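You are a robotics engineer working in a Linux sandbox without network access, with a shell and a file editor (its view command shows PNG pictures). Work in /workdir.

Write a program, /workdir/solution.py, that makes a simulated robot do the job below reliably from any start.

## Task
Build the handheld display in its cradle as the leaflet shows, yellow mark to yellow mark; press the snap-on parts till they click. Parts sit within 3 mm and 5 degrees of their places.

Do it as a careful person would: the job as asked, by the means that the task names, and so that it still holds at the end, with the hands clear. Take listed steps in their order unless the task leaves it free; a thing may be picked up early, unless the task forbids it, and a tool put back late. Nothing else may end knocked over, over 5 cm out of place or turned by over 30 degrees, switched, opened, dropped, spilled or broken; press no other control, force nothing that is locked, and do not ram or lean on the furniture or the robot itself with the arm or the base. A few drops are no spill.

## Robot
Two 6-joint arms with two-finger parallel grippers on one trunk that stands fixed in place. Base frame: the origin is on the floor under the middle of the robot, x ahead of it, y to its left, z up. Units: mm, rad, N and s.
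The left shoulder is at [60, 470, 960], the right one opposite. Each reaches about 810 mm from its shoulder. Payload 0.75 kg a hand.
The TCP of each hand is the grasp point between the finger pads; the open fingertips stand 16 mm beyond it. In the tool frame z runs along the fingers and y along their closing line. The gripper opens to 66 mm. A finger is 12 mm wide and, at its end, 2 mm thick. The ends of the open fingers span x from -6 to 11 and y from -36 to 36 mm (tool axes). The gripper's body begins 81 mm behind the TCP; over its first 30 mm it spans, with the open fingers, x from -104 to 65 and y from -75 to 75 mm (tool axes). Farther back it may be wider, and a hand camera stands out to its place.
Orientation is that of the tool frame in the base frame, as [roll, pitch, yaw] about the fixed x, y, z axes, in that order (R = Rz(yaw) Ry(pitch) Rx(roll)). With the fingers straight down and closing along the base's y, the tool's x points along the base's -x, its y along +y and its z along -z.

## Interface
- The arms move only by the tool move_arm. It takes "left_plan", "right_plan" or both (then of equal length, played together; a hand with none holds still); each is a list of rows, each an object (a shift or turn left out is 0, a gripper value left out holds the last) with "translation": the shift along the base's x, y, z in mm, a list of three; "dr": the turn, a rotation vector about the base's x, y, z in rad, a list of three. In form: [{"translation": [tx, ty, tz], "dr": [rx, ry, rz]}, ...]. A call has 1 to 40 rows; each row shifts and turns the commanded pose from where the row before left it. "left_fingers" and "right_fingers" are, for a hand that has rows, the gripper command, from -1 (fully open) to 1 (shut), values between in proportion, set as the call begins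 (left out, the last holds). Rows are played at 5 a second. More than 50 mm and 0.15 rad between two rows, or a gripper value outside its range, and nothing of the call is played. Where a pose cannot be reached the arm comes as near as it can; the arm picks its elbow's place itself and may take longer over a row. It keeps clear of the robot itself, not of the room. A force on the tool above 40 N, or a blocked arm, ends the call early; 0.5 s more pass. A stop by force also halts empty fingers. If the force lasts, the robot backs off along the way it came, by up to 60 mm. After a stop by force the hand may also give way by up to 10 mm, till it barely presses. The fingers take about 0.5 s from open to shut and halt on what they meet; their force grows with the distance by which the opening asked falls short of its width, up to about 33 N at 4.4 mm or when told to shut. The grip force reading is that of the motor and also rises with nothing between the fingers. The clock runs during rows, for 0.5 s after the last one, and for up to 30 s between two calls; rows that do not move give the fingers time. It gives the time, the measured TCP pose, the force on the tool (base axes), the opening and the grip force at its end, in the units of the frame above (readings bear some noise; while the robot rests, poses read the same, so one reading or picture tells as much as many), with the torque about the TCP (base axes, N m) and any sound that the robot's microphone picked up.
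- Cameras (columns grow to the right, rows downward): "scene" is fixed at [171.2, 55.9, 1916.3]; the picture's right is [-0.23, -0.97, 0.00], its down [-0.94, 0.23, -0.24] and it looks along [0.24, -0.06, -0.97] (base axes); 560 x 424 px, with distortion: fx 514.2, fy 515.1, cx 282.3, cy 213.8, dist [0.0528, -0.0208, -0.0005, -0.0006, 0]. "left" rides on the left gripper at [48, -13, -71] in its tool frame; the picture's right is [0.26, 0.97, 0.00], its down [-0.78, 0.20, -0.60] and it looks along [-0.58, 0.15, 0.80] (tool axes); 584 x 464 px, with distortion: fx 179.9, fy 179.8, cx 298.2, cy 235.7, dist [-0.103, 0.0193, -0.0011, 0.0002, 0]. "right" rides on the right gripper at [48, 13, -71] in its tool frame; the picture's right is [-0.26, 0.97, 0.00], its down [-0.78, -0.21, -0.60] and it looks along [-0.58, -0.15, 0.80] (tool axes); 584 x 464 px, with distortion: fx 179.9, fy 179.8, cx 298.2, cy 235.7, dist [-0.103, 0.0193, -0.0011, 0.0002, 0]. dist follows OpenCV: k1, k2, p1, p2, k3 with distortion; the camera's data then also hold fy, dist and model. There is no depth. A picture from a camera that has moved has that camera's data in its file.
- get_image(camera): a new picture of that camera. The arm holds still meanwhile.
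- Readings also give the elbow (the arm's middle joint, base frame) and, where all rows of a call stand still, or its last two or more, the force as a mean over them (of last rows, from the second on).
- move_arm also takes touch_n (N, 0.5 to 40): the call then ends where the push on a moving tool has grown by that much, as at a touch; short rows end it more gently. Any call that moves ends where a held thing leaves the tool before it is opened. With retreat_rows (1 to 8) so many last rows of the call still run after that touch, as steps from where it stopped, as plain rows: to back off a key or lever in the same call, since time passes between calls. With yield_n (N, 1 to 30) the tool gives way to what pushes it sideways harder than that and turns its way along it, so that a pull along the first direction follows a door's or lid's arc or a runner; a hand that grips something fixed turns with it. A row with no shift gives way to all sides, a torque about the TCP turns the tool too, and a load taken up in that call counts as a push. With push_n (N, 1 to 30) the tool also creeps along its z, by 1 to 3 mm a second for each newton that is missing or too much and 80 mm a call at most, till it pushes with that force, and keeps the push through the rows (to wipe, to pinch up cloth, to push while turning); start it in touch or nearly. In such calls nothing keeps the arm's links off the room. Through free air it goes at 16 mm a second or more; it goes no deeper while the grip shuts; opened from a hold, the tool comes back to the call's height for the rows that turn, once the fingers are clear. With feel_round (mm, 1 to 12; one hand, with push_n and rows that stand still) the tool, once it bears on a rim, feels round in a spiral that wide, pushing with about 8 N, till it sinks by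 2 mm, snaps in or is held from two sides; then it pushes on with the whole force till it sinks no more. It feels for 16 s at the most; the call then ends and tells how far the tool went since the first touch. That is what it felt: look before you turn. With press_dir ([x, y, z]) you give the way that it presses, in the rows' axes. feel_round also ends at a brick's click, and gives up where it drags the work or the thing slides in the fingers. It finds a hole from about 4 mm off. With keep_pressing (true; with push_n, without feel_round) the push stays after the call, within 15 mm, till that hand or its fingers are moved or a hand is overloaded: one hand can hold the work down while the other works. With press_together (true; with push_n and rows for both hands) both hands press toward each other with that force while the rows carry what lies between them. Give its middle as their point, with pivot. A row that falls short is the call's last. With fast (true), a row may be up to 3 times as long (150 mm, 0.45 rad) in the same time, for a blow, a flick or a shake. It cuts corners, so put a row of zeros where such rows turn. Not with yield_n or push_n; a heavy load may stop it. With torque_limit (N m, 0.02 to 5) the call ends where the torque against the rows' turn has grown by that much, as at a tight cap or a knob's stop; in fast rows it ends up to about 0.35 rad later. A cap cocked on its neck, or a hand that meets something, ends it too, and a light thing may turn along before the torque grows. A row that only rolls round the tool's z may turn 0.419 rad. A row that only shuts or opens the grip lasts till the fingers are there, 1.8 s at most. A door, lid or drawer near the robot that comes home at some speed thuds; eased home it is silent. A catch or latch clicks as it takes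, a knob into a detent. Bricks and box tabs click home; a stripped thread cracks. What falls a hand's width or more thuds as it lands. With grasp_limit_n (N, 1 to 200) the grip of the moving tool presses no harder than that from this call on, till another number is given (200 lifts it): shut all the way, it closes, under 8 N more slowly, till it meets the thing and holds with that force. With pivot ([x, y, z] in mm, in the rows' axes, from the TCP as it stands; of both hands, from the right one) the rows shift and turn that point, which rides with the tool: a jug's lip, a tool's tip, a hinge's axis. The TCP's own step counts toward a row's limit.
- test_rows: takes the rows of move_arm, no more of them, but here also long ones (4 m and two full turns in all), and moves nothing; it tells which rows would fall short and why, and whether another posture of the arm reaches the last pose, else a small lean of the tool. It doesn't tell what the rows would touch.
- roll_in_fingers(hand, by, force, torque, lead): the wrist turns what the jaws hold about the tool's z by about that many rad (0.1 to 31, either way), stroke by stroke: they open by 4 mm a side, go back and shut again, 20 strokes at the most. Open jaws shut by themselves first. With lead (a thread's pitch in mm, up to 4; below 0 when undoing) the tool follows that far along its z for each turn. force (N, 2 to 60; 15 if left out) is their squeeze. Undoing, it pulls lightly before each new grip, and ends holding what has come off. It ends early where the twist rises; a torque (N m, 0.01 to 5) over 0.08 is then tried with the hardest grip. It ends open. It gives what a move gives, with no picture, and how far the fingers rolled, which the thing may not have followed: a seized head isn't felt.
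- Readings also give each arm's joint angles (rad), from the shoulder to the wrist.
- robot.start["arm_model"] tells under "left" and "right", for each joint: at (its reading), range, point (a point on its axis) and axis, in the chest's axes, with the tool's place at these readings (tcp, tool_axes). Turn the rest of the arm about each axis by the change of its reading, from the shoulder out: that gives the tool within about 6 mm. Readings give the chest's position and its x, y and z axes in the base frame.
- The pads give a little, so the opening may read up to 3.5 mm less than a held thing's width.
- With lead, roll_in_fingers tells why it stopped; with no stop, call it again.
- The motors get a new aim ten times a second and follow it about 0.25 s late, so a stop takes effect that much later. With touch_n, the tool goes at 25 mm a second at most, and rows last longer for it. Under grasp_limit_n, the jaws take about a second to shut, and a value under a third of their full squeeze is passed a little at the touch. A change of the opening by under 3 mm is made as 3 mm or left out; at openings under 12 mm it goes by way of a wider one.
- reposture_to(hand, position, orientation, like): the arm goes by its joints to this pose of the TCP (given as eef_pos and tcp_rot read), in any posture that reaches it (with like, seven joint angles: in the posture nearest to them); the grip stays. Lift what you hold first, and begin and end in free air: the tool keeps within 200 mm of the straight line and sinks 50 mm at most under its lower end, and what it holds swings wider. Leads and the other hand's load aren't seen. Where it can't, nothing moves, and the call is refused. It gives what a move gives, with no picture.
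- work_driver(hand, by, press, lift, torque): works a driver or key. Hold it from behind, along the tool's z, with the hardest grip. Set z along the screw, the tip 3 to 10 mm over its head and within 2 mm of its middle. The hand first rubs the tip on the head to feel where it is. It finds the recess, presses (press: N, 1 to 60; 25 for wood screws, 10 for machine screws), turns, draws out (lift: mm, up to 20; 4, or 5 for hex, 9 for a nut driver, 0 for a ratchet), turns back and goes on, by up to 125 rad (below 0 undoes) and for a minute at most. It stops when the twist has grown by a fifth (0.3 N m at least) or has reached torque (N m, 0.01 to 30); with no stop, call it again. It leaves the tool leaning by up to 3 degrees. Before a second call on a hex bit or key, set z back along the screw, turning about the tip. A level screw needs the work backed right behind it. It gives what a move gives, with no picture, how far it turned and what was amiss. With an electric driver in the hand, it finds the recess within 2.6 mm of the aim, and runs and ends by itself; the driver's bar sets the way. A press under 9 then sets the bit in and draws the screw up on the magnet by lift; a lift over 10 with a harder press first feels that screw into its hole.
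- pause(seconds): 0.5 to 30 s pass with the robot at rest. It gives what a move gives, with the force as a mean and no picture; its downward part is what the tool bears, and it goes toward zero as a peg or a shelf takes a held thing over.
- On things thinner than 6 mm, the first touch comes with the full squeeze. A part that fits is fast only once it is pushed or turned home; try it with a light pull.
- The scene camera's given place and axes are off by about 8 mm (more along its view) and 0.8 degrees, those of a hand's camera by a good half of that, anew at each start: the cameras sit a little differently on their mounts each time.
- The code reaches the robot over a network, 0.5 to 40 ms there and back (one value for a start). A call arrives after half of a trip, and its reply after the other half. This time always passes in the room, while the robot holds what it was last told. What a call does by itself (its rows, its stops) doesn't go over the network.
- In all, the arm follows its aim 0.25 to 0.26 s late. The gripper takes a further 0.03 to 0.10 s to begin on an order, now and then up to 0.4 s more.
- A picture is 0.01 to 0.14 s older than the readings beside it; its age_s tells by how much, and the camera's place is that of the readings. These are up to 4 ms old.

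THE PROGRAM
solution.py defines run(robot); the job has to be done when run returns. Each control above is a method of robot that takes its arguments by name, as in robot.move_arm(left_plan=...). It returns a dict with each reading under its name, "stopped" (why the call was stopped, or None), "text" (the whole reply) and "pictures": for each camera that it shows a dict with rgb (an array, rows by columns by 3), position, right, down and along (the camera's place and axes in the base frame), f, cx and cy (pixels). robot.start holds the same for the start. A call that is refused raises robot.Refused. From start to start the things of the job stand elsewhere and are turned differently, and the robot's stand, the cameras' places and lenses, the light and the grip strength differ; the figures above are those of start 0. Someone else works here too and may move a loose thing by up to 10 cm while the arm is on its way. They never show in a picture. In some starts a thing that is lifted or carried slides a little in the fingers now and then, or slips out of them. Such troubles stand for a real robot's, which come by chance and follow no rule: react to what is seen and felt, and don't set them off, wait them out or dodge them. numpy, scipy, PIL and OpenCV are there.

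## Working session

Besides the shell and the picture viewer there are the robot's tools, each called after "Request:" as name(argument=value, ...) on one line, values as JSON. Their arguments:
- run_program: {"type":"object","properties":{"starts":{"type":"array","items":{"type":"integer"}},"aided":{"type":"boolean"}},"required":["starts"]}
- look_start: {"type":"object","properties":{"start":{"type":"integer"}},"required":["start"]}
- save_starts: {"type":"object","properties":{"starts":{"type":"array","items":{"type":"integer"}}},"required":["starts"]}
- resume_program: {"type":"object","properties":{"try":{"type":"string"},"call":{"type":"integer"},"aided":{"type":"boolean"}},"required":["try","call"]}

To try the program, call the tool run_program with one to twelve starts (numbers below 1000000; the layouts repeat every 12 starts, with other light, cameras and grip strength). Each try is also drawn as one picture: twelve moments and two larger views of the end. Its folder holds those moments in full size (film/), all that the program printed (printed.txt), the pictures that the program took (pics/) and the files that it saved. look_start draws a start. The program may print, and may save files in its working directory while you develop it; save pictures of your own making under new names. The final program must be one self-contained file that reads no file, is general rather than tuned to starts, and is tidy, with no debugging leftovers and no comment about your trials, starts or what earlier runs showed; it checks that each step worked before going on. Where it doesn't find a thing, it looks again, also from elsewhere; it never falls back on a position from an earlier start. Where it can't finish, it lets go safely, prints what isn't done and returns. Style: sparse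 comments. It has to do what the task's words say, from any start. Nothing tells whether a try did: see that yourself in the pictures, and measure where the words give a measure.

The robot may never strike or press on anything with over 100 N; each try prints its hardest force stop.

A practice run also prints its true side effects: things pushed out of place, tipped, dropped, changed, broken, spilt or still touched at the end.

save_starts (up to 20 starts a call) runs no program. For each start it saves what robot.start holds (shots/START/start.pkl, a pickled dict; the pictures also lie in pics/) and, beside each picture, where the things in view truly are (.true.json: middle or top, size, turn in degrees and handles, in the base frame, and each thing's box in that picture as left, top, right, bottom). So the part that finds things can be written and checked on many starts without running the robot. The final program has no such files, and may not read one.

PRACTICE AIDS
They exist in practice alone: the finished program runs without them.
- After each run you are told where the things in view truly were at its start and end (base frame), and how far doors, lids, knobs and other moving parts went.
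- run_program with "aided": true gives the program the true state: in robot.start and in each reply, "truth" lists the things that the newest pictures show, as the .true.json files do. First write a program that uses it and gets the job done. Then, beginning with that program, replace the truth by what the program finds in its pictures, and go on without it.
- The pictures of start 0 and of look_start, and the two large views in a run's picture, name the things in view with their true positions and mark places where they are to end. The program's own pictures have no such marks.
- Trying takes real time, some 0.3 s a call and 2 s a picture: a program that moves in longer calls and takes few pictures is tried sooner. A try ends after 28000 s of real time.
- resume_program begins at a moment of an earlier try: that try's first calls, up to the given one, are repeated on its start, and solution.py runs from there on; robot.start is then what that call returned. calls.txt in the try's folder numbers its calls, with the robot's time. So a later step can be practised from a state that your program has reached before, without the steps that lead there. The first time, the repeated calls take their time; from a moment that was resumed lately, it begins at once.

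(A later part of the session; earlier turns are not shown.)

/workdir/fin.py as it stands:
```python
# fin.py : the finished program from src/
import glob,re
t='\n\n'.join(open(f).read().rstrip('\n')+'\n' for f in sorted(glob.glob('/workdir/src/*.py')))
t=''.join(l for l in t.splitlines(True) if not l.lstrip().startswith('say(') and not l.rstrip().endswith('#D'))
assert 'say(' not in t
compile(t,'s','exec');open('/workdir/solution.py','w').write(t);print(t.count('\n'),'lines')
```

Request:
run_program(starts=[224,225,226,227,228,229,230,231,232,233,234,235], aided=true)

```text
start 224: the program ran to its end; ended at 1699 s after 1165 calls; force stops 0; side effects: none; picture: runs/063_start224/film.png
truly, at the start (base frame, mm): back shell middle [326.0, -147.0, 752.0], turned -111.0 degrees; round speaker middle [508.0, -358.0, 745.0], turned -127.0 degrees; circuit board middle [470.0, 315.0, 771.0], turned -94.0 degrees; light guide middle [559.0, 347.0, 758.0], turned -99.0 degrees; diffuser middle [549.0, 256.0, 757.0], turned -96.0 degrees; black screen middle [539.0, 165.0, 758.0], turned -93.0 degrees; battery middle [341.0, -297.0, 745.0], turned -64.0 degrees; backlight frame middle [454.0, 171.0, 763.0], turned -96.0 degrees; steel bezel middle [633.0, 247.0, 756.0], turned -96.0 degrees; front cover middle [489.0, -227.0, 751.0], turned -111.0 degrees; black wheel cap middle [674.0, -381.0, 754.0], turned -90.0 degrees; tare key middle [409.0, -852.0, 791.0], slid to -0.0 (shut 0.0, open 2.0); bench scale middle [335.0, -910.0, 778.0], turned 90.0 degrees; scale power key middle [409.0, -968.0, 791.0], slid to -0.0 (shut 0.0, open 2.0); finished display module middle [650.0, -897.0, 969.0], turned -99.0 degrees; panel holder middle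 [549.0, 256.0, 748.0], turned -96.0 degrees
truly, at the end (base frame, mm): back shell middle [500.0, -9.0, 762.0], turned -90.0 degrees; circuit board middle [500.0, -10.0, 781.0], turned -90.0 degrees; black screen middle [500.0, 11.0, 779.0], turned -91.0 degrees; steel bezel middle [500.0, 10.0, 780.0], turned -91.0 degrees; front cover middle [500.0, -9.0, 775.0], turned -90.0 degrees; panel holder middle [549.0, 256.0, 748.0], turned -96.0 degrees; tare key middle [409.0, -852.0, 791.0], slid to -0.0 (shut 0.0, open 2.0); peg holder middle [647.0, -305.0, 745.0], turned -89.0 degrees; bench scale middle [335.0, -910.0, 778.0], turned 90.0 degrees
truly, parts that move: tare key slides from 0 (shut) to 2 (open) mm: -0 at the start, -0 to -0 on the way, -0 at the end; scale power key slides from 0 (shut) to 2 (open) mm: -0 at the start, -0 to -0 on the way, -0 at the end

start 225: the program ran to its end; ended at 1652 s after 1136 calls; force stops 0; side effects: none; picture: runs/063_start225/film.png
truly, at the start (base frame, mm): back shell middle [425.0, -260.0, 752.0], turned -81.0 degrees; round speaker middle [478.0, -400.0, 745.0], turned -72.0 degrees; white spacer middle [657.0, -175.0, 752.0], turned -105.0 degrees; white spacer middle [644.0, -225.0, 752.0], turned -105.0 degrees; white spacer middle [631.0, -275.0, 752.0], turned -105.0 degrees; white spacer middle [617.0, -326.0, 752.0], turned -105.0 degrees; circuit board middle [390.0, 362.0, 771.0], turned -74.0 degrees; light guide middle [463.0, 423.0, 758.0], turned -79.0 degrees; diffuser middle [485.0, 334.0, 757.0], turned -76.0 degrees; black screen middle [506.0, 244.0, 758.0], turned -73.0 degrees; battery middle [399.0, -431.0, 745.0], turned -84.0 degrees; backlight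 frame middle [424.0, 221.0, 763.0], turned -76.0 degrees; steel bezel middle [567.0, 354.0, 756.0], turned -76.0 degrees; front cover middle [525.0, -249.0, 751.0], turned -80.0 degrees; red key cap middle [705.0, -187.0, 752.0], turned -105.0 degrees; yellow key cap middle [692.0, -238.0, 752.0], turned -105.0 degrees
truly, at the end (base frame, mm): back shell middle [500.0, -9.0, 762.0], turned -90.0 degrees; circuit board middle [501.0, -9.0, 781.0], turned -90.0 degrees; black screen middle [501.0, 11.0, 779.0], turned -90.0 degrees; steel bezel middle [501.0, 11.0, 780.0], turned -90.0 degrees; front cover middle [500.0, -9.0, 775.0], turned -90.0 degrees; red key cap middle [517.0, -35.0, 793.0], turned -92.0 degrees; yellow key cap middle [501.0, -36.0, 793.0], turned -138.0 degrees; green key cap middle [485.0, -36.0, 793.0], turned -136.0 degrees; black wheel cap middle [501.0, -63.0, 795.0], turned -78.0 degrees; panel holder middle [485.0, 334.0, 748.0], turned -76.0 degrees; tare key middle [409.0, -852.0, 791.0], slid to -0.0 (shut 0.0, open 2.0); bench scale middle [335.0, -910.0, 778.0], turned 90.0 degrees; peg holder middle [661.0, -258.0, 745.0], turned -105.0 degrees
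truly, parts that move: tare key slides from 0 (shut) to 2 (open) mm: -0 at the start, -0 to -0 on the way, -0 at the end

start 226: the program ran to its end; ended at 1599 s after 1090 calls; force stops 0; side effects: none; picture: runs/063_start226/film.png
truly, at the start (base frame, mm): back shell middle [367.0, -185.0, 752.0], turned -56.0 degrees; round speaker middle [495.0, -400.0, 745.0], turned -90.0 degrees; white spacer middle [627.0, -227.0, 752.0], turned -92.0 degrees; white spacer middle [625.0, -279.0, 752.0], turned -92.0 degrees; white spacer middle [623.0, -330.0, 752.0], turned -92.0 degrees; white spacer middle [621.0, -382.0, 752.0], turned -92.0 degrees; circuit board middle [463.0, 367.0, 771.0], turned -101.0 degrees; light guide middle [555.0, 389.0, 758.0], turned -106.0 degrees; diffuser middle [535.0, 300.0, 757.0], turned -103.0 degrees; black screen middle [514.0, 210.0, 758.0], turned -100.0 degrees; battery middle [407.0, -392.0, 745.0], turned -117.0 degrees; backlight frame middle [430.0, 226.0, 763.0], turned -103.0 degrees; steel bezel middle [617.0, 280.0, 756.0], turned -103.0 degrees; front cover middle [534.0, -233.0, 751.0], turned -104.0 degrees; yellow key cap middle [675.0, -280.0, 752.0], turned -92.0 degrees; green key cap middle [673.0, -332.0, 752.0], turned -92.0 degrees
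truly, at the end (base frame, mm): back shell middle [500.0, -10.0, 762.0], turned -90.0 degrees; circuit board middle [500.0, -10.0, 781.0], turned -90.0 degrees; black screen middle [499.0, 11.0, 779.0], turned -91.0 degrees; steel bezel middle [500.0, 10.0, 780.0], turned -91.0 degrees; front cover middle [500.0, -9.0, 775.0], turned -91.0 degrees; panel holder middle [535.0, 299.0, 748.0], turned -103.0 degrees; tare key middle [409.0, -852.0, 791.0], slid to -0.0 (shut 0.0, open 2.0); peg holder middle [644.0, -306.0, 745.0], turned -91.0 degrees; bench scale middle [335.0, -910.0, 778.0], turned 90.0 degrees
truly, parts that move: tare key slides from 0 (shut) to 2 (open) mm: -0 at the start, -0 to -0 on the way, -0 at the end

start 227: the program ran to its end; ended at 1615 s after 1094 calls; force stops 0; side effects: none; picture: runs/063_start227/film.png
truly, at the start (base frame, mm): back shell middle [355.0, -150.0, 752.0], turned -124.0 degrees; round speaker middle [424.0, -415.0, 745.0], turned -124.0 degrees; white spacer middle [606.0, -249.0, 752.0], turned -89.0 degrees; white spacer middle [607.0, -301.0, 752.0], turned -89.0 degrees; white spacer middle [608.0, -353.0, 752.0], turned -89.0 degrees; white spacer middle [609.0, -405.0, 752.0], turned -89.0 degrees; circuit board middle [470.0, 326.0, 771.0], turned -86.0 degrees; light guide middle [554.0, 370.0, 758.0], turned -91.0 degrees; diffuser middle [557.0, 278.0, 757.0], turned -88.0 degrees; black screen middle [560.0, 186.0, 758.0], turned -85.0 degrees; battery middle [324.0, -403.0, 745.0], turned -81.0 degrees; backlight frame middle [475.0, 181.0, 763.0], turned -88.0 degrees; steel bezel middle [642.0, 281.0, 756.0], turned -88.0 degrees; front cover middle [500.0,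 -218.0, 751.0], turned -81.0 degrees; red key cap middle [656.0, -248.0, 752.0], turned -89.0 degrees; yellow key cap middle [657.0, -300.0, 752.0], turned -89.0 degrees
truly, at the end (base frame, mm): back shell middle [500.0, -9.0, 762.0], turned -90.0 degrees; circuit board middle [500.0, -9.0, 781.0], turned -90.0 degrees; black screen middle [499.0, 11.0, 779.0], turned -90.0 degrees; steel bezel middle [500.0, 11.0, 780.0], turned -90.0 degrees; front cover middle [500.0, -9.0, 775.0], turned -90.0 degrees; panel holder middle [557.0, 278.0, 748.0], turned -88.0 degrees; tare key middle [409.0, -852.0, 791.0], slid to -0.0 (shut 0.0, open 2.0); peg holder middle [633.0, -328.0, 745.0], turned -89.0 degrees; bench scale middle [335.0, -910.0, 778.0], turned 90.0 degrees
truly, parts that move: tare key slides from 0 (shut) to 2 (open) mm: -0 at the start, -0 to -0 on the way, -0 at the end

start 228: the program ran to its end; ended at 1599 s after 1074 calls; force stops 0; side effects: none; picture: runs/063_start228/film.png
truly, at the start (base frame, mm): back shell middle [356.0, -126.0, 752.0], turned -111.0 degrees; round speaker middle [441.0, -402.0, 745.0], turned -122.0 degrees; white spacer middle [631.0, -243.0, 752.0], turned -87.0 degrees; white spacer middle [636.0, -347.0, 752.0], turned -87.0 degrees; circuit board middle [342.0, 342.0, 771.0], turned -100.0 degrees; light guide middle [434.0, 365.0, 758.0], turned -105.0 degrees; diffuser middle [414.0, 275.0, 757.0], turned -102.0 degrees; black screen middle [395.0, 185.0, 758.0], turned -99.0 degrees; battery middle [373.0, -347.0, 745.0], turned -84.0 degrees; backlight frame middle [311.0, 200.0, 763.0], turned -102.0 degrees; steel bezel middle [497.0, 257.0, 756.0], turned -102.0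 degrees; front cover middle [475.0, -222.0, 751.0], turned -102.0 degrees; black wheel cap middle [689.0, -397.0, 754.0], turned -87.0 degrees; panel holder middle [414.0, 275.0, 748.0], turned -102.0 degrees; peg holder middle [660.0, -320.0, 745.0], turned -87.0 degrees
truly, at the end (base frame, mm): back shell middle [500.0, -9.0, 762.0], turned -90.0 degrees; circuit board middle [501.0, -9.0, 781.0], turned -90.0 degrees; black screen middle [501.0, 11.0, 779.0], turned -90.0 degrees; steel bezel middle [501.0, 11.0, 780.0], turned -90.0 degrees; front cover middle [500.0, -9.0, 775.0], turned -91.0 degrees; panel holder middle [414.0, 275.0, 748.0], turned -102.0 degrees; tare key middle [409.0, -852.0, 791.0], slid to -0.0 (shut 0.0, open 2.0); peg holder middle [659.0, -320.0, 745.0], turned -88.0 degrees; bench scale middle [335.0, -910.0, 778.0], turned 90.0 degrees
truly, parts that move: tare key slides from 0 (shut) to 2 (open) mm: -0 at the start, -0 to -0 on the way, -0 at the end

start 229: the program ran to its end; ended at 1568 s after 1065 calls; force stops 0; side effects: none; picture: runs/063_start229/film.png
truly, at the start (base frame, mm): back shell middle [367.0, -188.0, 752.0], turned -75.0 degrees; round speaker middle [514.0, -385.0, 745.0], turned -105.0 degrees; white spacer middle [628.0, -217.0, 752.0], turned -86.0 degrees; white spacer middle [631.0, -269.0, 752.0], turned -86.0 degrees; white spacer middle [634.0, -320.0, 752.0], turned -86.0 degrees; white spacer middle [637.0, -372.0, 752.0], turned -86.0 degrees; circuit board middle [401.0, 339.0, 771.0], turned -74.0 degrees; light guide middle [474.0, 400.0, 758.0], turned -79.0 degrees; diffuser middle [496.0, 311.0, 757.0], turned -76.0 degrees; black screen middle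 [518.0, 221.0, 758.0], turned -73.0 degrees; battery middle [462.0, -358.0, 745.0], turned -94.0 degrees; backlight frame middle [436.0, 198.0, 763.0], turned -76.0 degrees; steel bezel middle [578.0, 331.0, 756.0], turned -76.0 degrees; front cover middle [525.0, -208.0, 751.0], turned -97.0 degrees; red key cap middle [677.0, -213.0, 752.0], turned -86.0 degrees; yellow key cap middle [681.0, -265.0, 752.0], turned -86.0 degrees
truly, at the end (base frame, mm): back shell middle [500.0, -10.0, 762.0], turned -90.0 degrees; circuit board middle [501.0, -10.0, 781.0], turned -90.0 degrees; black screen middle [501.0, 10.0, 779.0], turned -91.0 degrees; steel bezel middle [501.0, 10.0, 780.0], turned -90.0 degrees; front cover middle [500.0, -10.0, 775.0], turned -91.0 degrees; red key cap middle [517.0, -37.0, 793.0], turned -71.0 degrees; yellow key cap middle [501.0, -37.0, 793.0], turned -118.0 degrees; green key cap middle [485.0, -37.0, 793.0], turned -116.0 degrees; black wheel cap middle [500.0, -64.0, 795.0], turned -57.0 degrees; panel holder middle [496.0, 311.0, 748.0], turned -76.0 degrees; tare key middle [409.0, -852.0, 791.0], slid to -0.0 (shut 0.0, open 2.0); peg holder middle [660.0, -293.0, 745.0], turned -86.0 degrees; bench scale middle [335.0, -910.0, 778.0], turned 90.0 degrees
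truly, parts that move: tare key slides from 0 (shut) to 2 (open) mm: -0 at the start, -0 to -0 on the way, -0 at the end

start 230: the program ran to its end; ended at 1716 s after 1201 calls; force stops 0; side effects: none; picture: runs/063_start230/film.png
truly, at the start (base frame, mm): back shell middle [398.0, -261.0, 752.0], turned -73.0 degrees; round speaker middle [557.0, -339.0, 745.0], turned -88.0 degrees; white spacer middle [611.0, -258.0, 752.0], turned -87.0 degrees; white spacer middle [614.0, -310.0, 752.0], turned -87.0 degrees; white spacer middle [616.0, -361.0, 752.0], turned -87.0 degrees; white spacer middle [619.0, -413.0, 752.0], turned -87.0 degrees; circuit board middle [398.0, 345.0, 771.0], turned -71.0 degrees; light guide middle [468.0, 410.0, 758.0], turned -76.0 degrees; diffuser middle [494.0, 321.0, 757.0], turned -73.0 degrees; black screen middle [520.0, 233.0, 758.0], turned -70.0 degrees; battery middle [456.0, -430.0, 745.0], turned -109.0 degrees; backlight frame middle [439.0, 206.0, 763.0], turned -73.0 degrees; steel bezel middle [575.0, 346.0, 756.0], turned -73.0 degrees; front cover middle [517.0, -217.0, 751.0], turned -70.0 degrees; red key cap middle [661.0, -255.0, 752.0], turned -87.0 degrees; yellow key cap middle [664.0, -307.0, 752.0], turned -87.0 degrees
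truly, at the end (base frame, mm): back shell middle [500.0, -9.0, 762.0], turned -90.0 degrees; circuit board middle [501.0, -9.0, 781.0], turned -90.0 degrees; black screen middle [501.0, 12.0, 779.0], turned -90.0 degrees; steel bezel middle [501.0, 11.0, 780.0], turned -90.0 degrees; front cover middle [500.0, -9.0, 775.0], turned -91.0 degrees; red key cap middle [517.0, -36.0, 793.0], turned -67.0 degrees; yellow key cap middle [501.0, -36.0, 793.0], turned -115.0 degrees; green key cap middle [485.0, -36.0, 793.0], turned -113.0 degrees; black wheel cap middle [501.0, -63.0, 795.0], turned -41.0 degrees; panel holder middle [494.0, 321.0, 748.0], turned -73.0 degrees; tare key middle [409.0, -852.0, 791.0], slid to -0.0 (shut 0.0, open 2.0); peg holder middle [637.0, -335.0, 745.0], turned -87.0 degrees; bench scale middle [335.0, -910.0, 778.0], turned 90.0 degrees
truly, parts that move: tare key slides from 0 (shut) to 2 (open) mm: -0 at the start, -0 to -0 on the way, -0 at the end

start 231: the program ran to its end; ended at 1604 s after 1086 calls; force stops 0; side effects: none; picture: runs/063_start231/film.png
truly, at the start (base frame, mm): back shell middle [368.0, -240.0, 752.0], turned -99.0 degrees; round speaker middle [490.0, -441.0, 745.0], turned -77.0 degrees; white spacer middle [614.0, -240.0, 752.0], turned -89.0 degrees; white spacer middle [615.0, -292.0, 752.0], turned -89.0 degrees; white spacer middle [616.0, -344.0, 752.0], turned -89.0 degrees; white spacer middle [618.0, -396.0, 752.0], turned -89.0 degrees; circuit board middle [440.0, 408.0, 771.0], turned -109.0 degrees; light guide middle [534.0, 418.0, 758.0], turned -114.0 degrees; diffuser middle [502.0, 331.0, 757.0], turned -111.0 degrees; black screen middle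 [470.0, 245.0, 758.0], turned -108.0 degrees; battery middle [379.0, -370.0, 745.0], turned -73.0 degrees; backlight frame middle [389.0, 272.0, 763.0], turned -111.0 degrees; steel bezel middle [582.0, 302.0, 756.0], turned -111.0 degrees; front cover middle [519.0, -223.0, 751.0], turned -104.0 degrees; red key cap middle [664.0, -238.0, 752.0], turned -89.0 degrees; yellow key cap middle [665.0, -290.0, 752.0], turned -89.0 degrees
truly, at the end (base frame, mm): back shell middle [501.0, -9.0, 762.0], turned -90.0 degrees; circuit board middle [501.0, -9.0, 781.0], turned -90.0 degrees; black screen middle [501.0, 12.0, 779.0], turned -90.0 degrees; steel bezel middle [501.0, 11.0, 780.0], turned -90.0 degrees; front cover middle [501.0, -9.0, 775.0], turned -90.0 degrees; panel holder middle [502.0, 331.0, 748.0], turned -111.0 degrees; tare key middle [409.0, -852.0, 791.0], slid to -0.0 (shut 0.0, open 2.0); peg holder middle [639.0, -317.0, 745.0], turned -89.0 degrees; bench scale middle [335.0, -910.0, 778.0], turned 90.0 degrees
truly, parts that move: tare key slides from 0 (shut) to 2 (open) mm: -0 at the start, -0 to -0 on the way, -0 at the end

start 232: the program ran to its end; ended at 1628 s after 1131 calls; force stops 0; side effects: none; picture: runs/063_start232/film.png
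truly, at the start (base frame, mm): back shell middle [411.0, -209.0, 752.0], turned -76.0 degrees; round speaker middle [518.0, -354.0, 745.0], turned -91.0 degrees; white spacer middle [612.0, -226.0, 752.0], turned -90.0 degrees; white spacer middle [612.0, -278.0, 752.0], turned -90.0 degrees; white spacer middle [612.0, -330.0, 752.0], turned -90.0 degrees; white spacer middle [612.0, -382.0, 752.0], turned -90.0 degrees; circuit board middle [474.0, 340.0, 771.0], turned -86.0 degrees; light guide middle [558.0, 385.0, 758.0], turned -91.0 degrees; diffuser middle [561.0, 293.0, 757.0], turned -88.0 degrees; black screen middle [564.0, 201.0, 758.0], turned -85.0 degrees; battery middle [383.0, -391.0, 745.0], turned -115.0 degrees; backlight frame middle [479.0, 196.0, 763.0], turned -88.0 degrees; steel bezel middle [646.0, 296.0, 756.0], turned -88.0 degrees; front cover middle [543.0, -230.0, 751.0], turned -90.0 degrees; red key cap middle [662.0, -226.0, 752.0], turned -90.0 degrees; yellow key cap middle [662.0, -278.0, 752.0], turned -90.0 degrees
truly, at the end (base frame, mm): back shell middle [500.0, -9.0, 762.0], turned -90.0 degrees; circuit board middle [501.0, -9.0, 781.0], turned -90.0 degrees; black screen middle [501.0, 12.0, 779.0], turned -89.0 degrees; steel bezel middle [501.0, 11.0, 780.0], turned -89.0 degrees; front cover middle [500.0, -9.0, 775.0], turned -91.0 degrees; panel holder middle [561.0, 293.0, 748.0], turned -88.0 degrees; tare key middle [409.0, -852.0, 791.0], slid to -0.0 (shut 0.0, open 2.0); peg holder middle [637.0, -303.0, 745.0], turned -89.0 degrees; bench scale middle [335.0, -910.0, 778.0], turned 90.0 degrees
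truly, parts that move: tare key slides from 0 (shut) to 2 (open) mm: -0 at the start, -0 to -0 on the way, -0 at the end

start 233: the program ran to its end; ended at 1569 s after 1087 calls; force stops 0; side effects: none; picture: runs/063_start233/film.png
truly, at the start (base frame, mm): back shell middle [442.0, -231.0, 752.0], turned -78.0 degrees; round speaker middle [434.0, -431.0, 745.0], turned -93.0 degrees; white spacer middle [614.0, -255.0, 752.0], turned -74.0 degrees; white spacer middle [628.0, -305.0, 752.0], turned -74.0 degrees; white spacer middle [643.0, -355.0, 752.0], turned -74.0 degrees; white spacer middle [658.0, -405.0, 752.0], turned -74.0 degrees; circuit board middle [351.0, 302.0, 771.0], turned -88.0 degrees; light guide middle [436.0, 343.0, 758.0], turned -93.0 degrees; diffuser middle [435.0, 251.0, 757.0], turned -90.0 degrees; black screen middle [435.0, 159.0, 758.0], turned -87.0 degrees; battery middle [329.0, -398.0, 745.0], turned -119.0 degrees; backlight frame middle [350.0, 157.0, 763.0], turned -90.0 degrees; steel bezel middle [520.0, 250.0, 756.0], turned -90.0 degrees; front cover middle [535.0, -235.0, 751.0], turned -88.0 degrees; red key cap middle [662.0, -241.0, 752.0], turned -74.0 degrees; yellow key cap middle [676.0, -291.0, 752.0], turned -74.0 degrees
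truly, at the end (base frame, mm): back shell middle [500.0, -10.0, 762.0], turned -90.0 degrees; circuit board middle [500.0, -9.0, 781.0], turned -90.0 degrees; black screen middle [500.0, 11.0, 779.0], turned -90.0 degrees; steel bezel middle [500.0, 11.0, 780.0], turned -90.0 degrees; front cover middle [500.0, -10.0, 775.0], turned -91.0 degrees; red key cap middle [516.0, -37.0, 793.0], turned -55.0 degrees; yellow key cap middle [500.0, -36.0, 793.0], turned -102.0 degrees; green key cap middle [484.0, -36.0, 793.0], turned -102.0 degrees; black wheel cap middle [499.0, -63.0, 795.0], turned -45.0 degrees; panel holder middle [435.0, 251.0, 748.0], turned -90.0 degrees; tare key middle [409.0, -852.0, 791.0], slid to -0.0 (shut 0.0, open 2.0); peg holder middle [659.0, -324.0, 745.0], turned -73.0 degrees; bench scale middle [335.0, -910.0, 778.0], turned 90.0 degrees
truly, parts that move: tare key slides from 0 (shut) to 2 (open) mm: -0 at the start, -0 to -0 on the way, -0 at the end

start 234: the program ran to its end; ended at 1575 s after 1060 calls; force stops 0; side effects: none; picture: runs/063_start234/film.png
truly, at the start (base frame, mm): back shell middle [423.0, -239.0, 752.0], turned -105.0 degrees; round speaker middle [503.0, -394.0, 745.0], turned -77.0 degrees; white spacer middle [620.0, -227.0, 752.0], turned -88.0 degrees; white spacer middle [621.0, -279.0, 752.0], turned -88.0 degrees; white spacer middle [622.0, -331.0, 752.0], turned -88.0 degrees; white spacer middle [624.0, -383.0, 752.0], turned -88.0 degrees; circuit board middle [432.0, 341.0, 771.0], turned -65.0 degrees; light guide middle [494.0, 413.0, 758.0], turned -70.0 degrees; diffuser middle [530.0, 329.0, 757.0], turned -67.0 degrees; black screen middle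 [567.0, 244.0, 758.0], turned -64.0 degrees; battery middle [444.0, -396.0, 745.0], turned -76.0 degrees; backlight frame middle [490.0, 208.0, 763.0], turned -67.0 degrees; steel bezel middle [608.0, 362.0, 756.0], turned -67.0 degrees; front cover middle [525.0, -284.0, 751.0], turned -94.0 degrees; red key cap middle [670.0, -226.0, 752.0], turned -88.0 degrees; yellow key cap middle [671.0, -278.0, 752.0], turned -88.0 degrees
truly, at the end (base frame, mm): back shell middle [501.0, -9.0, 762.0], turned -90.0 degrees; circuit board middle [501.0, -9.0, 781.0], turned -90.0 degrees; black screen middle [501.0, 11.0, 779.0], turned -89.0 degrees; steel bezel middle [501.0, 11.0, 780.0], turned -89.0 degrees; front cover middle [501.0, -9.0, 775.0], turned -91.0 degrees; red key cap middle [517.0, -35.0, 793.0], turned -73.0 degrees; yellow key cap middle [501.0, -36.0, 793.0], turned -119.0 degrees; green key cap middle [485.0, -36.0, 793.0], turned -114.0 degrees; black wheel cap middle [501.0, -63.0, 795.0], turned -57.0 degrees; panel holder middle [530.0, 329.0, 748.0], turned -67.0 degrees; tare key middle [409.0, -852.0, 791.0], slid to -0.0 (shut 0.0, open 2.0); peg holder middle [645.0, -304.0, 745.0], turned -88.0 degrees; bench scale middle [335.0, -910.0, 778.0], turned 90.0 degrees
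truly, parts that move: tare key slides from 0 (shut) to 2 (open) mm: -0 at the start, -0 to -0 on the way, -0 at the end

start 235: the program ran to its end; ended at 1587 s after 1107 calls; force stops 0; side effects: none; picture: runs/063_start235/film.png
truly, at the start (base frame, mm): back shell middle [341.0, -216.0, 752.0], turned -102.0 degrees; round speaker middle [490.0, -365.0, 745.0], turned -57.0 degrees; white spacer middle [613.0, -278.0, 752.0], turned -93.0 degrees; white spacer middle [610.0, -330.0, 752.0], turned -93.0 degrees; white spacer middle [608.0, -382.0, 752.0], turned -93.0 degrees; circuit board middle [453.0, 327.0, 771.0], turned -87.0 degrees; light guide middle [537.0, 370.0, 758.0], turned -92.0 degrees; diffuser middle [538.0, 278.0, 757.0], turned -89.0 degrees; black screen middle [539.0, 186.0, 758.0], turned -86.0 degrees; battery middle [405.0, -356.0, 745.0], turned -64.0 degrees; backlight frame middle [454.0, 182.0, 763.0], turned -89.0 degrees; steel bezel middle [623.0, 279.0, 756.0], turned -89.0 degrees; front cover middle [520.0, -218.0, 751.0], turned -96.0 degrees; red key cap middle [665.0, -228.0, 752.0], turned -93.0 degrees; yellow key cap middle [663.0, -280.0, 752.0], turned -93.0 degrees; green key cap middle [660.0, -332.0, 752.0], turned -93.0 degrees
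truly, at the end (base frame, mm): back shell middle [500.0, -9.0, 762.0], turned -90.0 degrees; circuit board middle [501.0, -9.0, 781.0], turned -90.0 degrees; black screen middle [501.0, 11.0, 779.0], turned -90.0 degrees; steel bezel middle [501.0, 11.0, 780.0], turned -89.0 degrees; front cover middle [500.0, -9.0, 775.0], turned -90.0 degrees; red key cap middle [517.0, -36.0, 793.0], turned -83.0 degrees; yellow key cap middle [501.0, -36.0, 793.0], turned -122.0 degrees; green key cap middle [485.0, -36.0, 793.0], turned -125.0 degrees; black wheel cap middle [501.0, -63.0, 795.0], turned -44.0 degrees; panel holder middle [538.0, 278.0, 748.0], turned -89.0 degrees; tare key middle [409.0, -852.0, 791.0], slid to -0.0 (shut 0.0, open 2.0); peg holder middle [636.0, -307.0, 745.0], turned -91.0 degrees; bench scale middle [335.0, -910.0, 778.0], turned 90.0 degrees
truly, parts that move: tare key slides from 0 (shut) to 2 (open) mm: -0 at the start, -0 to -0 on the way, -0 at the end
```

```bash
cd /workdir; for d in runs/063_*; do echo "== $d $(grep -c 'ALL DONE' $d/say.txt)"; grep -E "TROUBLE|STOP|GAVE|adopt|retrieve" $d/say.txt | cut -c1-170; done
```

```text
== runs/063_start224 1
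58 TROUBLE the shell is not where it was
67   adopt shell 0.61 [383.5 -95.  740.2] -112 0
== runs/063_start225 1
== runs/063_start226 1
== runs/063_start227 1
58 TROUBLE the shell is not where it was
67   adopt shell 0.71 [313.7 -72.3 739.9] -123 0
== runs/063_start228 1
== runs/063_start229 1
== runs/063_start230 1
713 TROUBLE a pose is out of reach
== runs/063_start231 1
== runs/063_start232 1
453   STOP stopped in row 10 (left hand): the held thing left the tool; the commanded pose is now the measured one
453 TROUBLE the part slipped from the fingers
463   adopt frame 0.83 [435.6 120.7 743.8] 75 12
== runs/063_start233 1
== runs/063_start234 1
== runs/063_start235 1
```

```bash
cd /workdir && awk '$1>=660 && $1<=810' runs/063_start230/say.txt | grep -v " see " | cut -c1-160 | head -120
```

```text
663   hover [ -1.8  -2.1  19.2 -70.1 148.1   1.8]
663    nudge [-0.5  0.4 15. ] F [ 2.  -0.7  3.5]
664    nudge [-1.4  1.1 10.7] F [-5.7  5.9  1.2]
665    nudge [ 1.  -1.1  7.3] F [-13.1   9.8   1.2]
666    nudge [-0.7  0.3  2.2] F [ 4.5 -3.3  1.9]
667    nudge [ 0.4 -0.6  1.9] F [ 2.7 -1.9  2.4]
668    nudge [ 0.7 -0.4  0.7] F [-13.   10.2   2.7]
669    nudge [ 1.  -0.7  0.7] F [ 1.3 -2.3  3.8]
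670    nudge [ 0.8 -0.6  0.7] F [-9.3  6.5  3.7]
671    nudge [ 0.4 -0.4  2.1] F [-9.5  6.6  0.7]
672    nudge [ 1.1 -0.9  0.6] F [-11.6   9.2   3.6]
673    nudge [ 1.1 -0.6  1.3] F [-14.4   9.2  -0.1]
674    nudge [ 1.3 -0.9  0.6] F [ 6.6 -5.8  3.8]
675    nudge [ 0.4 -0.4  1. ] F [-13.    9.6   1.2]
676    nudge [ 0.5 -0.4  0.7] F [-11.2   8.6   2.6]
677    nudge [ 0.6 -0.4  0.7] F [-9.9  8.3  3.3]
678    nudge [ 0.8 -0.4  0.7] F [-9.6  7.7  2.8]
679    nudge [ 1.2 -0.5  0.8] F [-2.5  4.1  2.9]
680    nudge [ 2.  -1.6  0.9] F [-11.   10.5   2.1]
681    nudge [ 0.9 -0.9  0.7] F [-2.9  2.1  1. ]
682    nudge [-0.3 -0.2  0.5] F [-8.3  5.3  0.7]
683    nudge [-0.4 -0.2  0.6] F [-4.6  3.3  2.2]
684    nudge [1.2 0.  1. ] F [ 0.  -0.6  1.4]
685    nudge [ 2.1 -0.5  1.7] F [-12.6   9.9   1.2]
686    nudge [ 1.4 -0.6 -0.4] F [ 8.5 -5.2  2.6]
686    slide [-1.2 -0.4 -1.9] F [ 8.5 -5.2  2.6]
687    slide [ 0.7 -0.5  1.6] F [-12.8  10.9   2.3]
688    slide [2.7 1.1 3.1] F [-13.5  11.2   1.4]
688   down [  3.2   1.3   8.9 -76.4 147.6   3. ]
698   hover [ -2.9  -3.4  14.7 -78.4 143.5  -2. ]
698    nudge [-1.9  1.5 10.5] F [-10.2   8.6   2.5]
699    nudge [-0.2 -0.2  7. ] F [-14.2  10.8   0.7]
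700    nudge [-0.4 -0.1  5.1] F [-13.  10.   1.]
701    nudge [ 0.4 -0.4  5.1] F [-2.5  0.9  2.4]
702    nudge [ 0.5 -0.3  3.9] F [-4.1  3.4  2.3]
703    nudge [ 0.3 -0.4  1.4] F [-5.4  4.7  2.4]
704    nudge [ 1.5 -1.   0.5] F [-13.8  10.9   2. ]
705    nudge [ 1.9 -1.4  0.7] F [-13.5  11.2   1.7]
706    nudge [ 0.6 -0.1 -0.1] F [ 14.1 -11.5   4. ]
706    slide [-1.7 -1.2 -1.6] F [ 14.1 -11.5   4. ]
707    slide [-0.5  0.5  5.9] F [-13.7  10.5   1.6]
708    slide [0.6 1.9 6.5] F [-13.8  10.7   0.8]
708   down [  0.8   2.4  12.1 -75.2 142.4  -7.7]
713 TROUBLE a pose is out of reach
713   put down [516.5 250.1 769. ] [ 0.1 -0.4 -0.9]
715    nudge [ 1.8 -1.3 18.7] F [ 1.4 -0.7  3. ]
716    nudge [-0.1  1.4 15.9] F [ 2.  -0.7  3.1]
717    nudge [ 0.3  0.1 14. ] F [1.  0.5 3.4]
718    nudge [-0.4 -0.5 10.5] F [-0.4  0.6  3.3]
719    nudge [-1.5  0.   5.6] F [-1.9  0.9  3. ]
720    nudge [ 0.3 -0.7  3.6] F [-9.1  2.4  1.3]
721    nudge [1.4 0.8 2.3] F [-4.6  1.   3.7]
722    nudge [-1.2 -0.2 -0.2] F [ 2.4 -0.2  2.6]
724 screen left [30.  0.  0.  0.]
731    nudge [ 1.8 -1.2 17.1] F [-3.4  0.5  3.1]
732    nudge [-1.4  0.2 13.1] F [ 1.3 -0.8  1.8]
733    nudge [ 2.   0.3 11.5] F [-8.2  2.4  2.4]
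734    nudge [-1.3  0.1  8.2] F [ 2.7 -0.7  2.5]
735    nudge [-0.3  0.2  5.8] F [-7.1  1.7  1.8]
736    nudge [-0.5 -0.3  3.8] F [-1.4  1.4  3.1]
737    nudge [-0.2  0.9  2.1] F [-0.4 -0.6  3.6]
738    nudge [0.2 0.1 1.1] F [0.7 0.  2.5]
739    nudge [-0.5 -0.3 -0.6] F [-1.5  0.8  2.9]
740   gripped 39.4 7.2 [-3.4  1.9  3.7]
750   hover [ -1.6  -1.8  18.3 -70.3 146.1  -1.5]
750    nudge [-0.2  0.1 14.2] F [-5.6  4.6  1.8]
751    nudge [-1.2  0.6  8.9] F [-12.9  10.    2. ]
752    nudge [0.8 0.8 5.5] F [ 0.4 -0.8  2.2]
753    nudge [0.3 1.1 3.3] F [-11.7   9.1   2.5]
754    nudge [ 0.4 -0.5  2.9] F [-3.4  3.5  3.7]
755    nudge [ 0.7 -0.9  2.6] F [-10.8   9.6   7.1]
755    slide [-0.9 -1.1  1.1] F [-10.8   9.6   7.1]
756    slide [-0.2  0.5  1.3] F [-13.8  11.5   6.3]
757    slide [0.6 1.1 1.2] F [-13.7  11.7   6.2]
757   down [  0.9   1.3   6.6 -66.7 138.7  -2.5]
761    nudge [ 1.9 -0.5 24.4] F [11.4 -9.1 -3.4]
762    nudge [ 2.3 -0.3 20. ] F [ 8.2 -6.6 -2.2]
763    nudge [ 2.8 -1.3 18.4] F [ 5.5 -3.9 -0.2]
764    nudge [ 0.   0.7 11.9] F [ 6.4 -3.8 -0.4]
765    nudge [ 0.4 -1.3 13. ] F [-6.7  5.6  1.4]
766    nudge [-0.8  1.6  8.1] F [ 4.8 -4.1  1. ]
767    nudge [ 0.7 -0.2  8.2] F [-3.4  3.   2.1]
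768    nudge [ 0.3 -0.4  7.1] F [-5.8  4.7  3.7]
769    nudge [ 0.6 -0.7  6.8] F [-7.6  6.2  5.6]
769   touch [0.7 0.6 0.9]
770   height -1 1.1332411609365334 [-9.6  7.7  6.9]
771   rubbed [ 8.8 11.5  0.8] [-10.8   8.8   7.1]
774    nudge [-0.7  0.6 24.2] F [10.6 -6.7 -4.2]
775    nudge [ 0.1 -0.2 24.5] F [-4.1  3.9 -0.8]
776    nudge [ 1.6 -1.6 23.9] F [ 3.7 -3.4  1.1]
777    nudge [ 0.7  0.5 19.3] F [ 3.8 -2.9  1.9]
778    nudge [ 1.7 -0.1 17.5] F [ 2.3 -2.3  2.5]
779    nudge [ 0.2 -0.2 14.4] F [3.2 0.2 2.9]
780    nudge [-0.4 -0.1 13. ] F [-2.8  1.8  3.3]
781    nudge [-0.8 -0.1  9.7] F [-0.8 -0.2  2.5]
782    nudge [-0.2  0.   8.7] F [-0.8  1.5  2.4]
783    nudge [ 0.  -0.5  6.9] F [-3.4  4.4  5.1]
784    nudge [ 0.3 -0.8  6.7] F [-6.3  4.   6.8]
784   touch [0.8 0.3 0.7]
785   height -1 0.654099288717342 [-8.6  6.8  7.5]
790    nudge [-0.7  0.9 21.6] F [-2.4  2.7  3.5]
791    nudge [-0.2 -0.4 19. ] F [-13.    9.8   0.9]
792    nudge [ 0.   0.9 12.9] F [-7.9  5.8  3. ]
793    nudge [0.7 0.9 8. ] F [-9.7  7.9  3.3]
794    nudge [ 0.2 -2.1  7. ] F [-10.7   8.3   4.2]
795    nudge [ 1.  -2.7  6.6] F [ 8.5 -5.8  9.3]
795   touch [2.7 0.9 0.6]
796   height 1 0.6083655725217643 [10.2 -7.9  6.6]
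801   left True [-0.2 -0.  -0.  -0.   0.   0.2]
801 CHECKPOINT 12
801 bezel left [ 30.   0. 180.   0.]
808    nudge [ 0.9  0.4 17.6] F [-7.7  0.7  3.4]
809    nudge [ 0.7  0.3 15.2] F [1.3 0.9 2.2]
810    nudge [-1.6  0.  10.6] F [-6.3  0.8  2.8]
```

```bash
cd /workdir && python3 fin.py && awk 'length>120' solution.py | wc -l && python3 -B -c "import solution" && cp solution.py tmp/final_c.py && cp -r src tmp/src_v13 && grep -nE "open\(|pickle|truth|say\(|print\(" solution.py; sed -n 1,40p solution.py; diff tmp/final_b.py tmp/final_c.py | grep -c '^[<>]'
```

```text
2040 lines
0
2039:        print("Stopped: %s. Not fitted: %s." % (trouble, ", ".join(step.kind for step in remaining)))
"""Assembles the handheld display in its cradle, guided by the two hand cameras."""
from collections import namedtuple
from contextlib import suppress
from copy import copy
from itertools import product

import cv2
import numpy as np
from numpy.lib.stride_tricks import sliding_window_view
from scipy.linalg import block_diag
from scipy.ndimage import gaussian_filter1d
from scipy.optimize import linprog
from scipy.spatial import ConvexHull
from scipy.spatial.transform import Rotation

cv2.setNumThreads(1)
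DEG = np.pi / 180
LEVER = np.array([1, 1, 1, 150, 150, 150])


# ---------------------------------------------------------------- poses (4 x 4, mm)

def pose(p=(0, 0, 0), rot=None):
    T = np.eye(4)
    T[:3, 3] = p
    if rot is not None:
        T[:3, :3] = rot
    return T


def rotation(v):
    return cv2.Rodrigues(np.asarray(v, float))[0]


def twist(d):
    return pose(d[:3], rotation(d[3:]))


def untwist(T):
    return np.r_[T[:3, 3], Rotation.from_matrix(T[:3, :3]).as_rotvec()]
58
```

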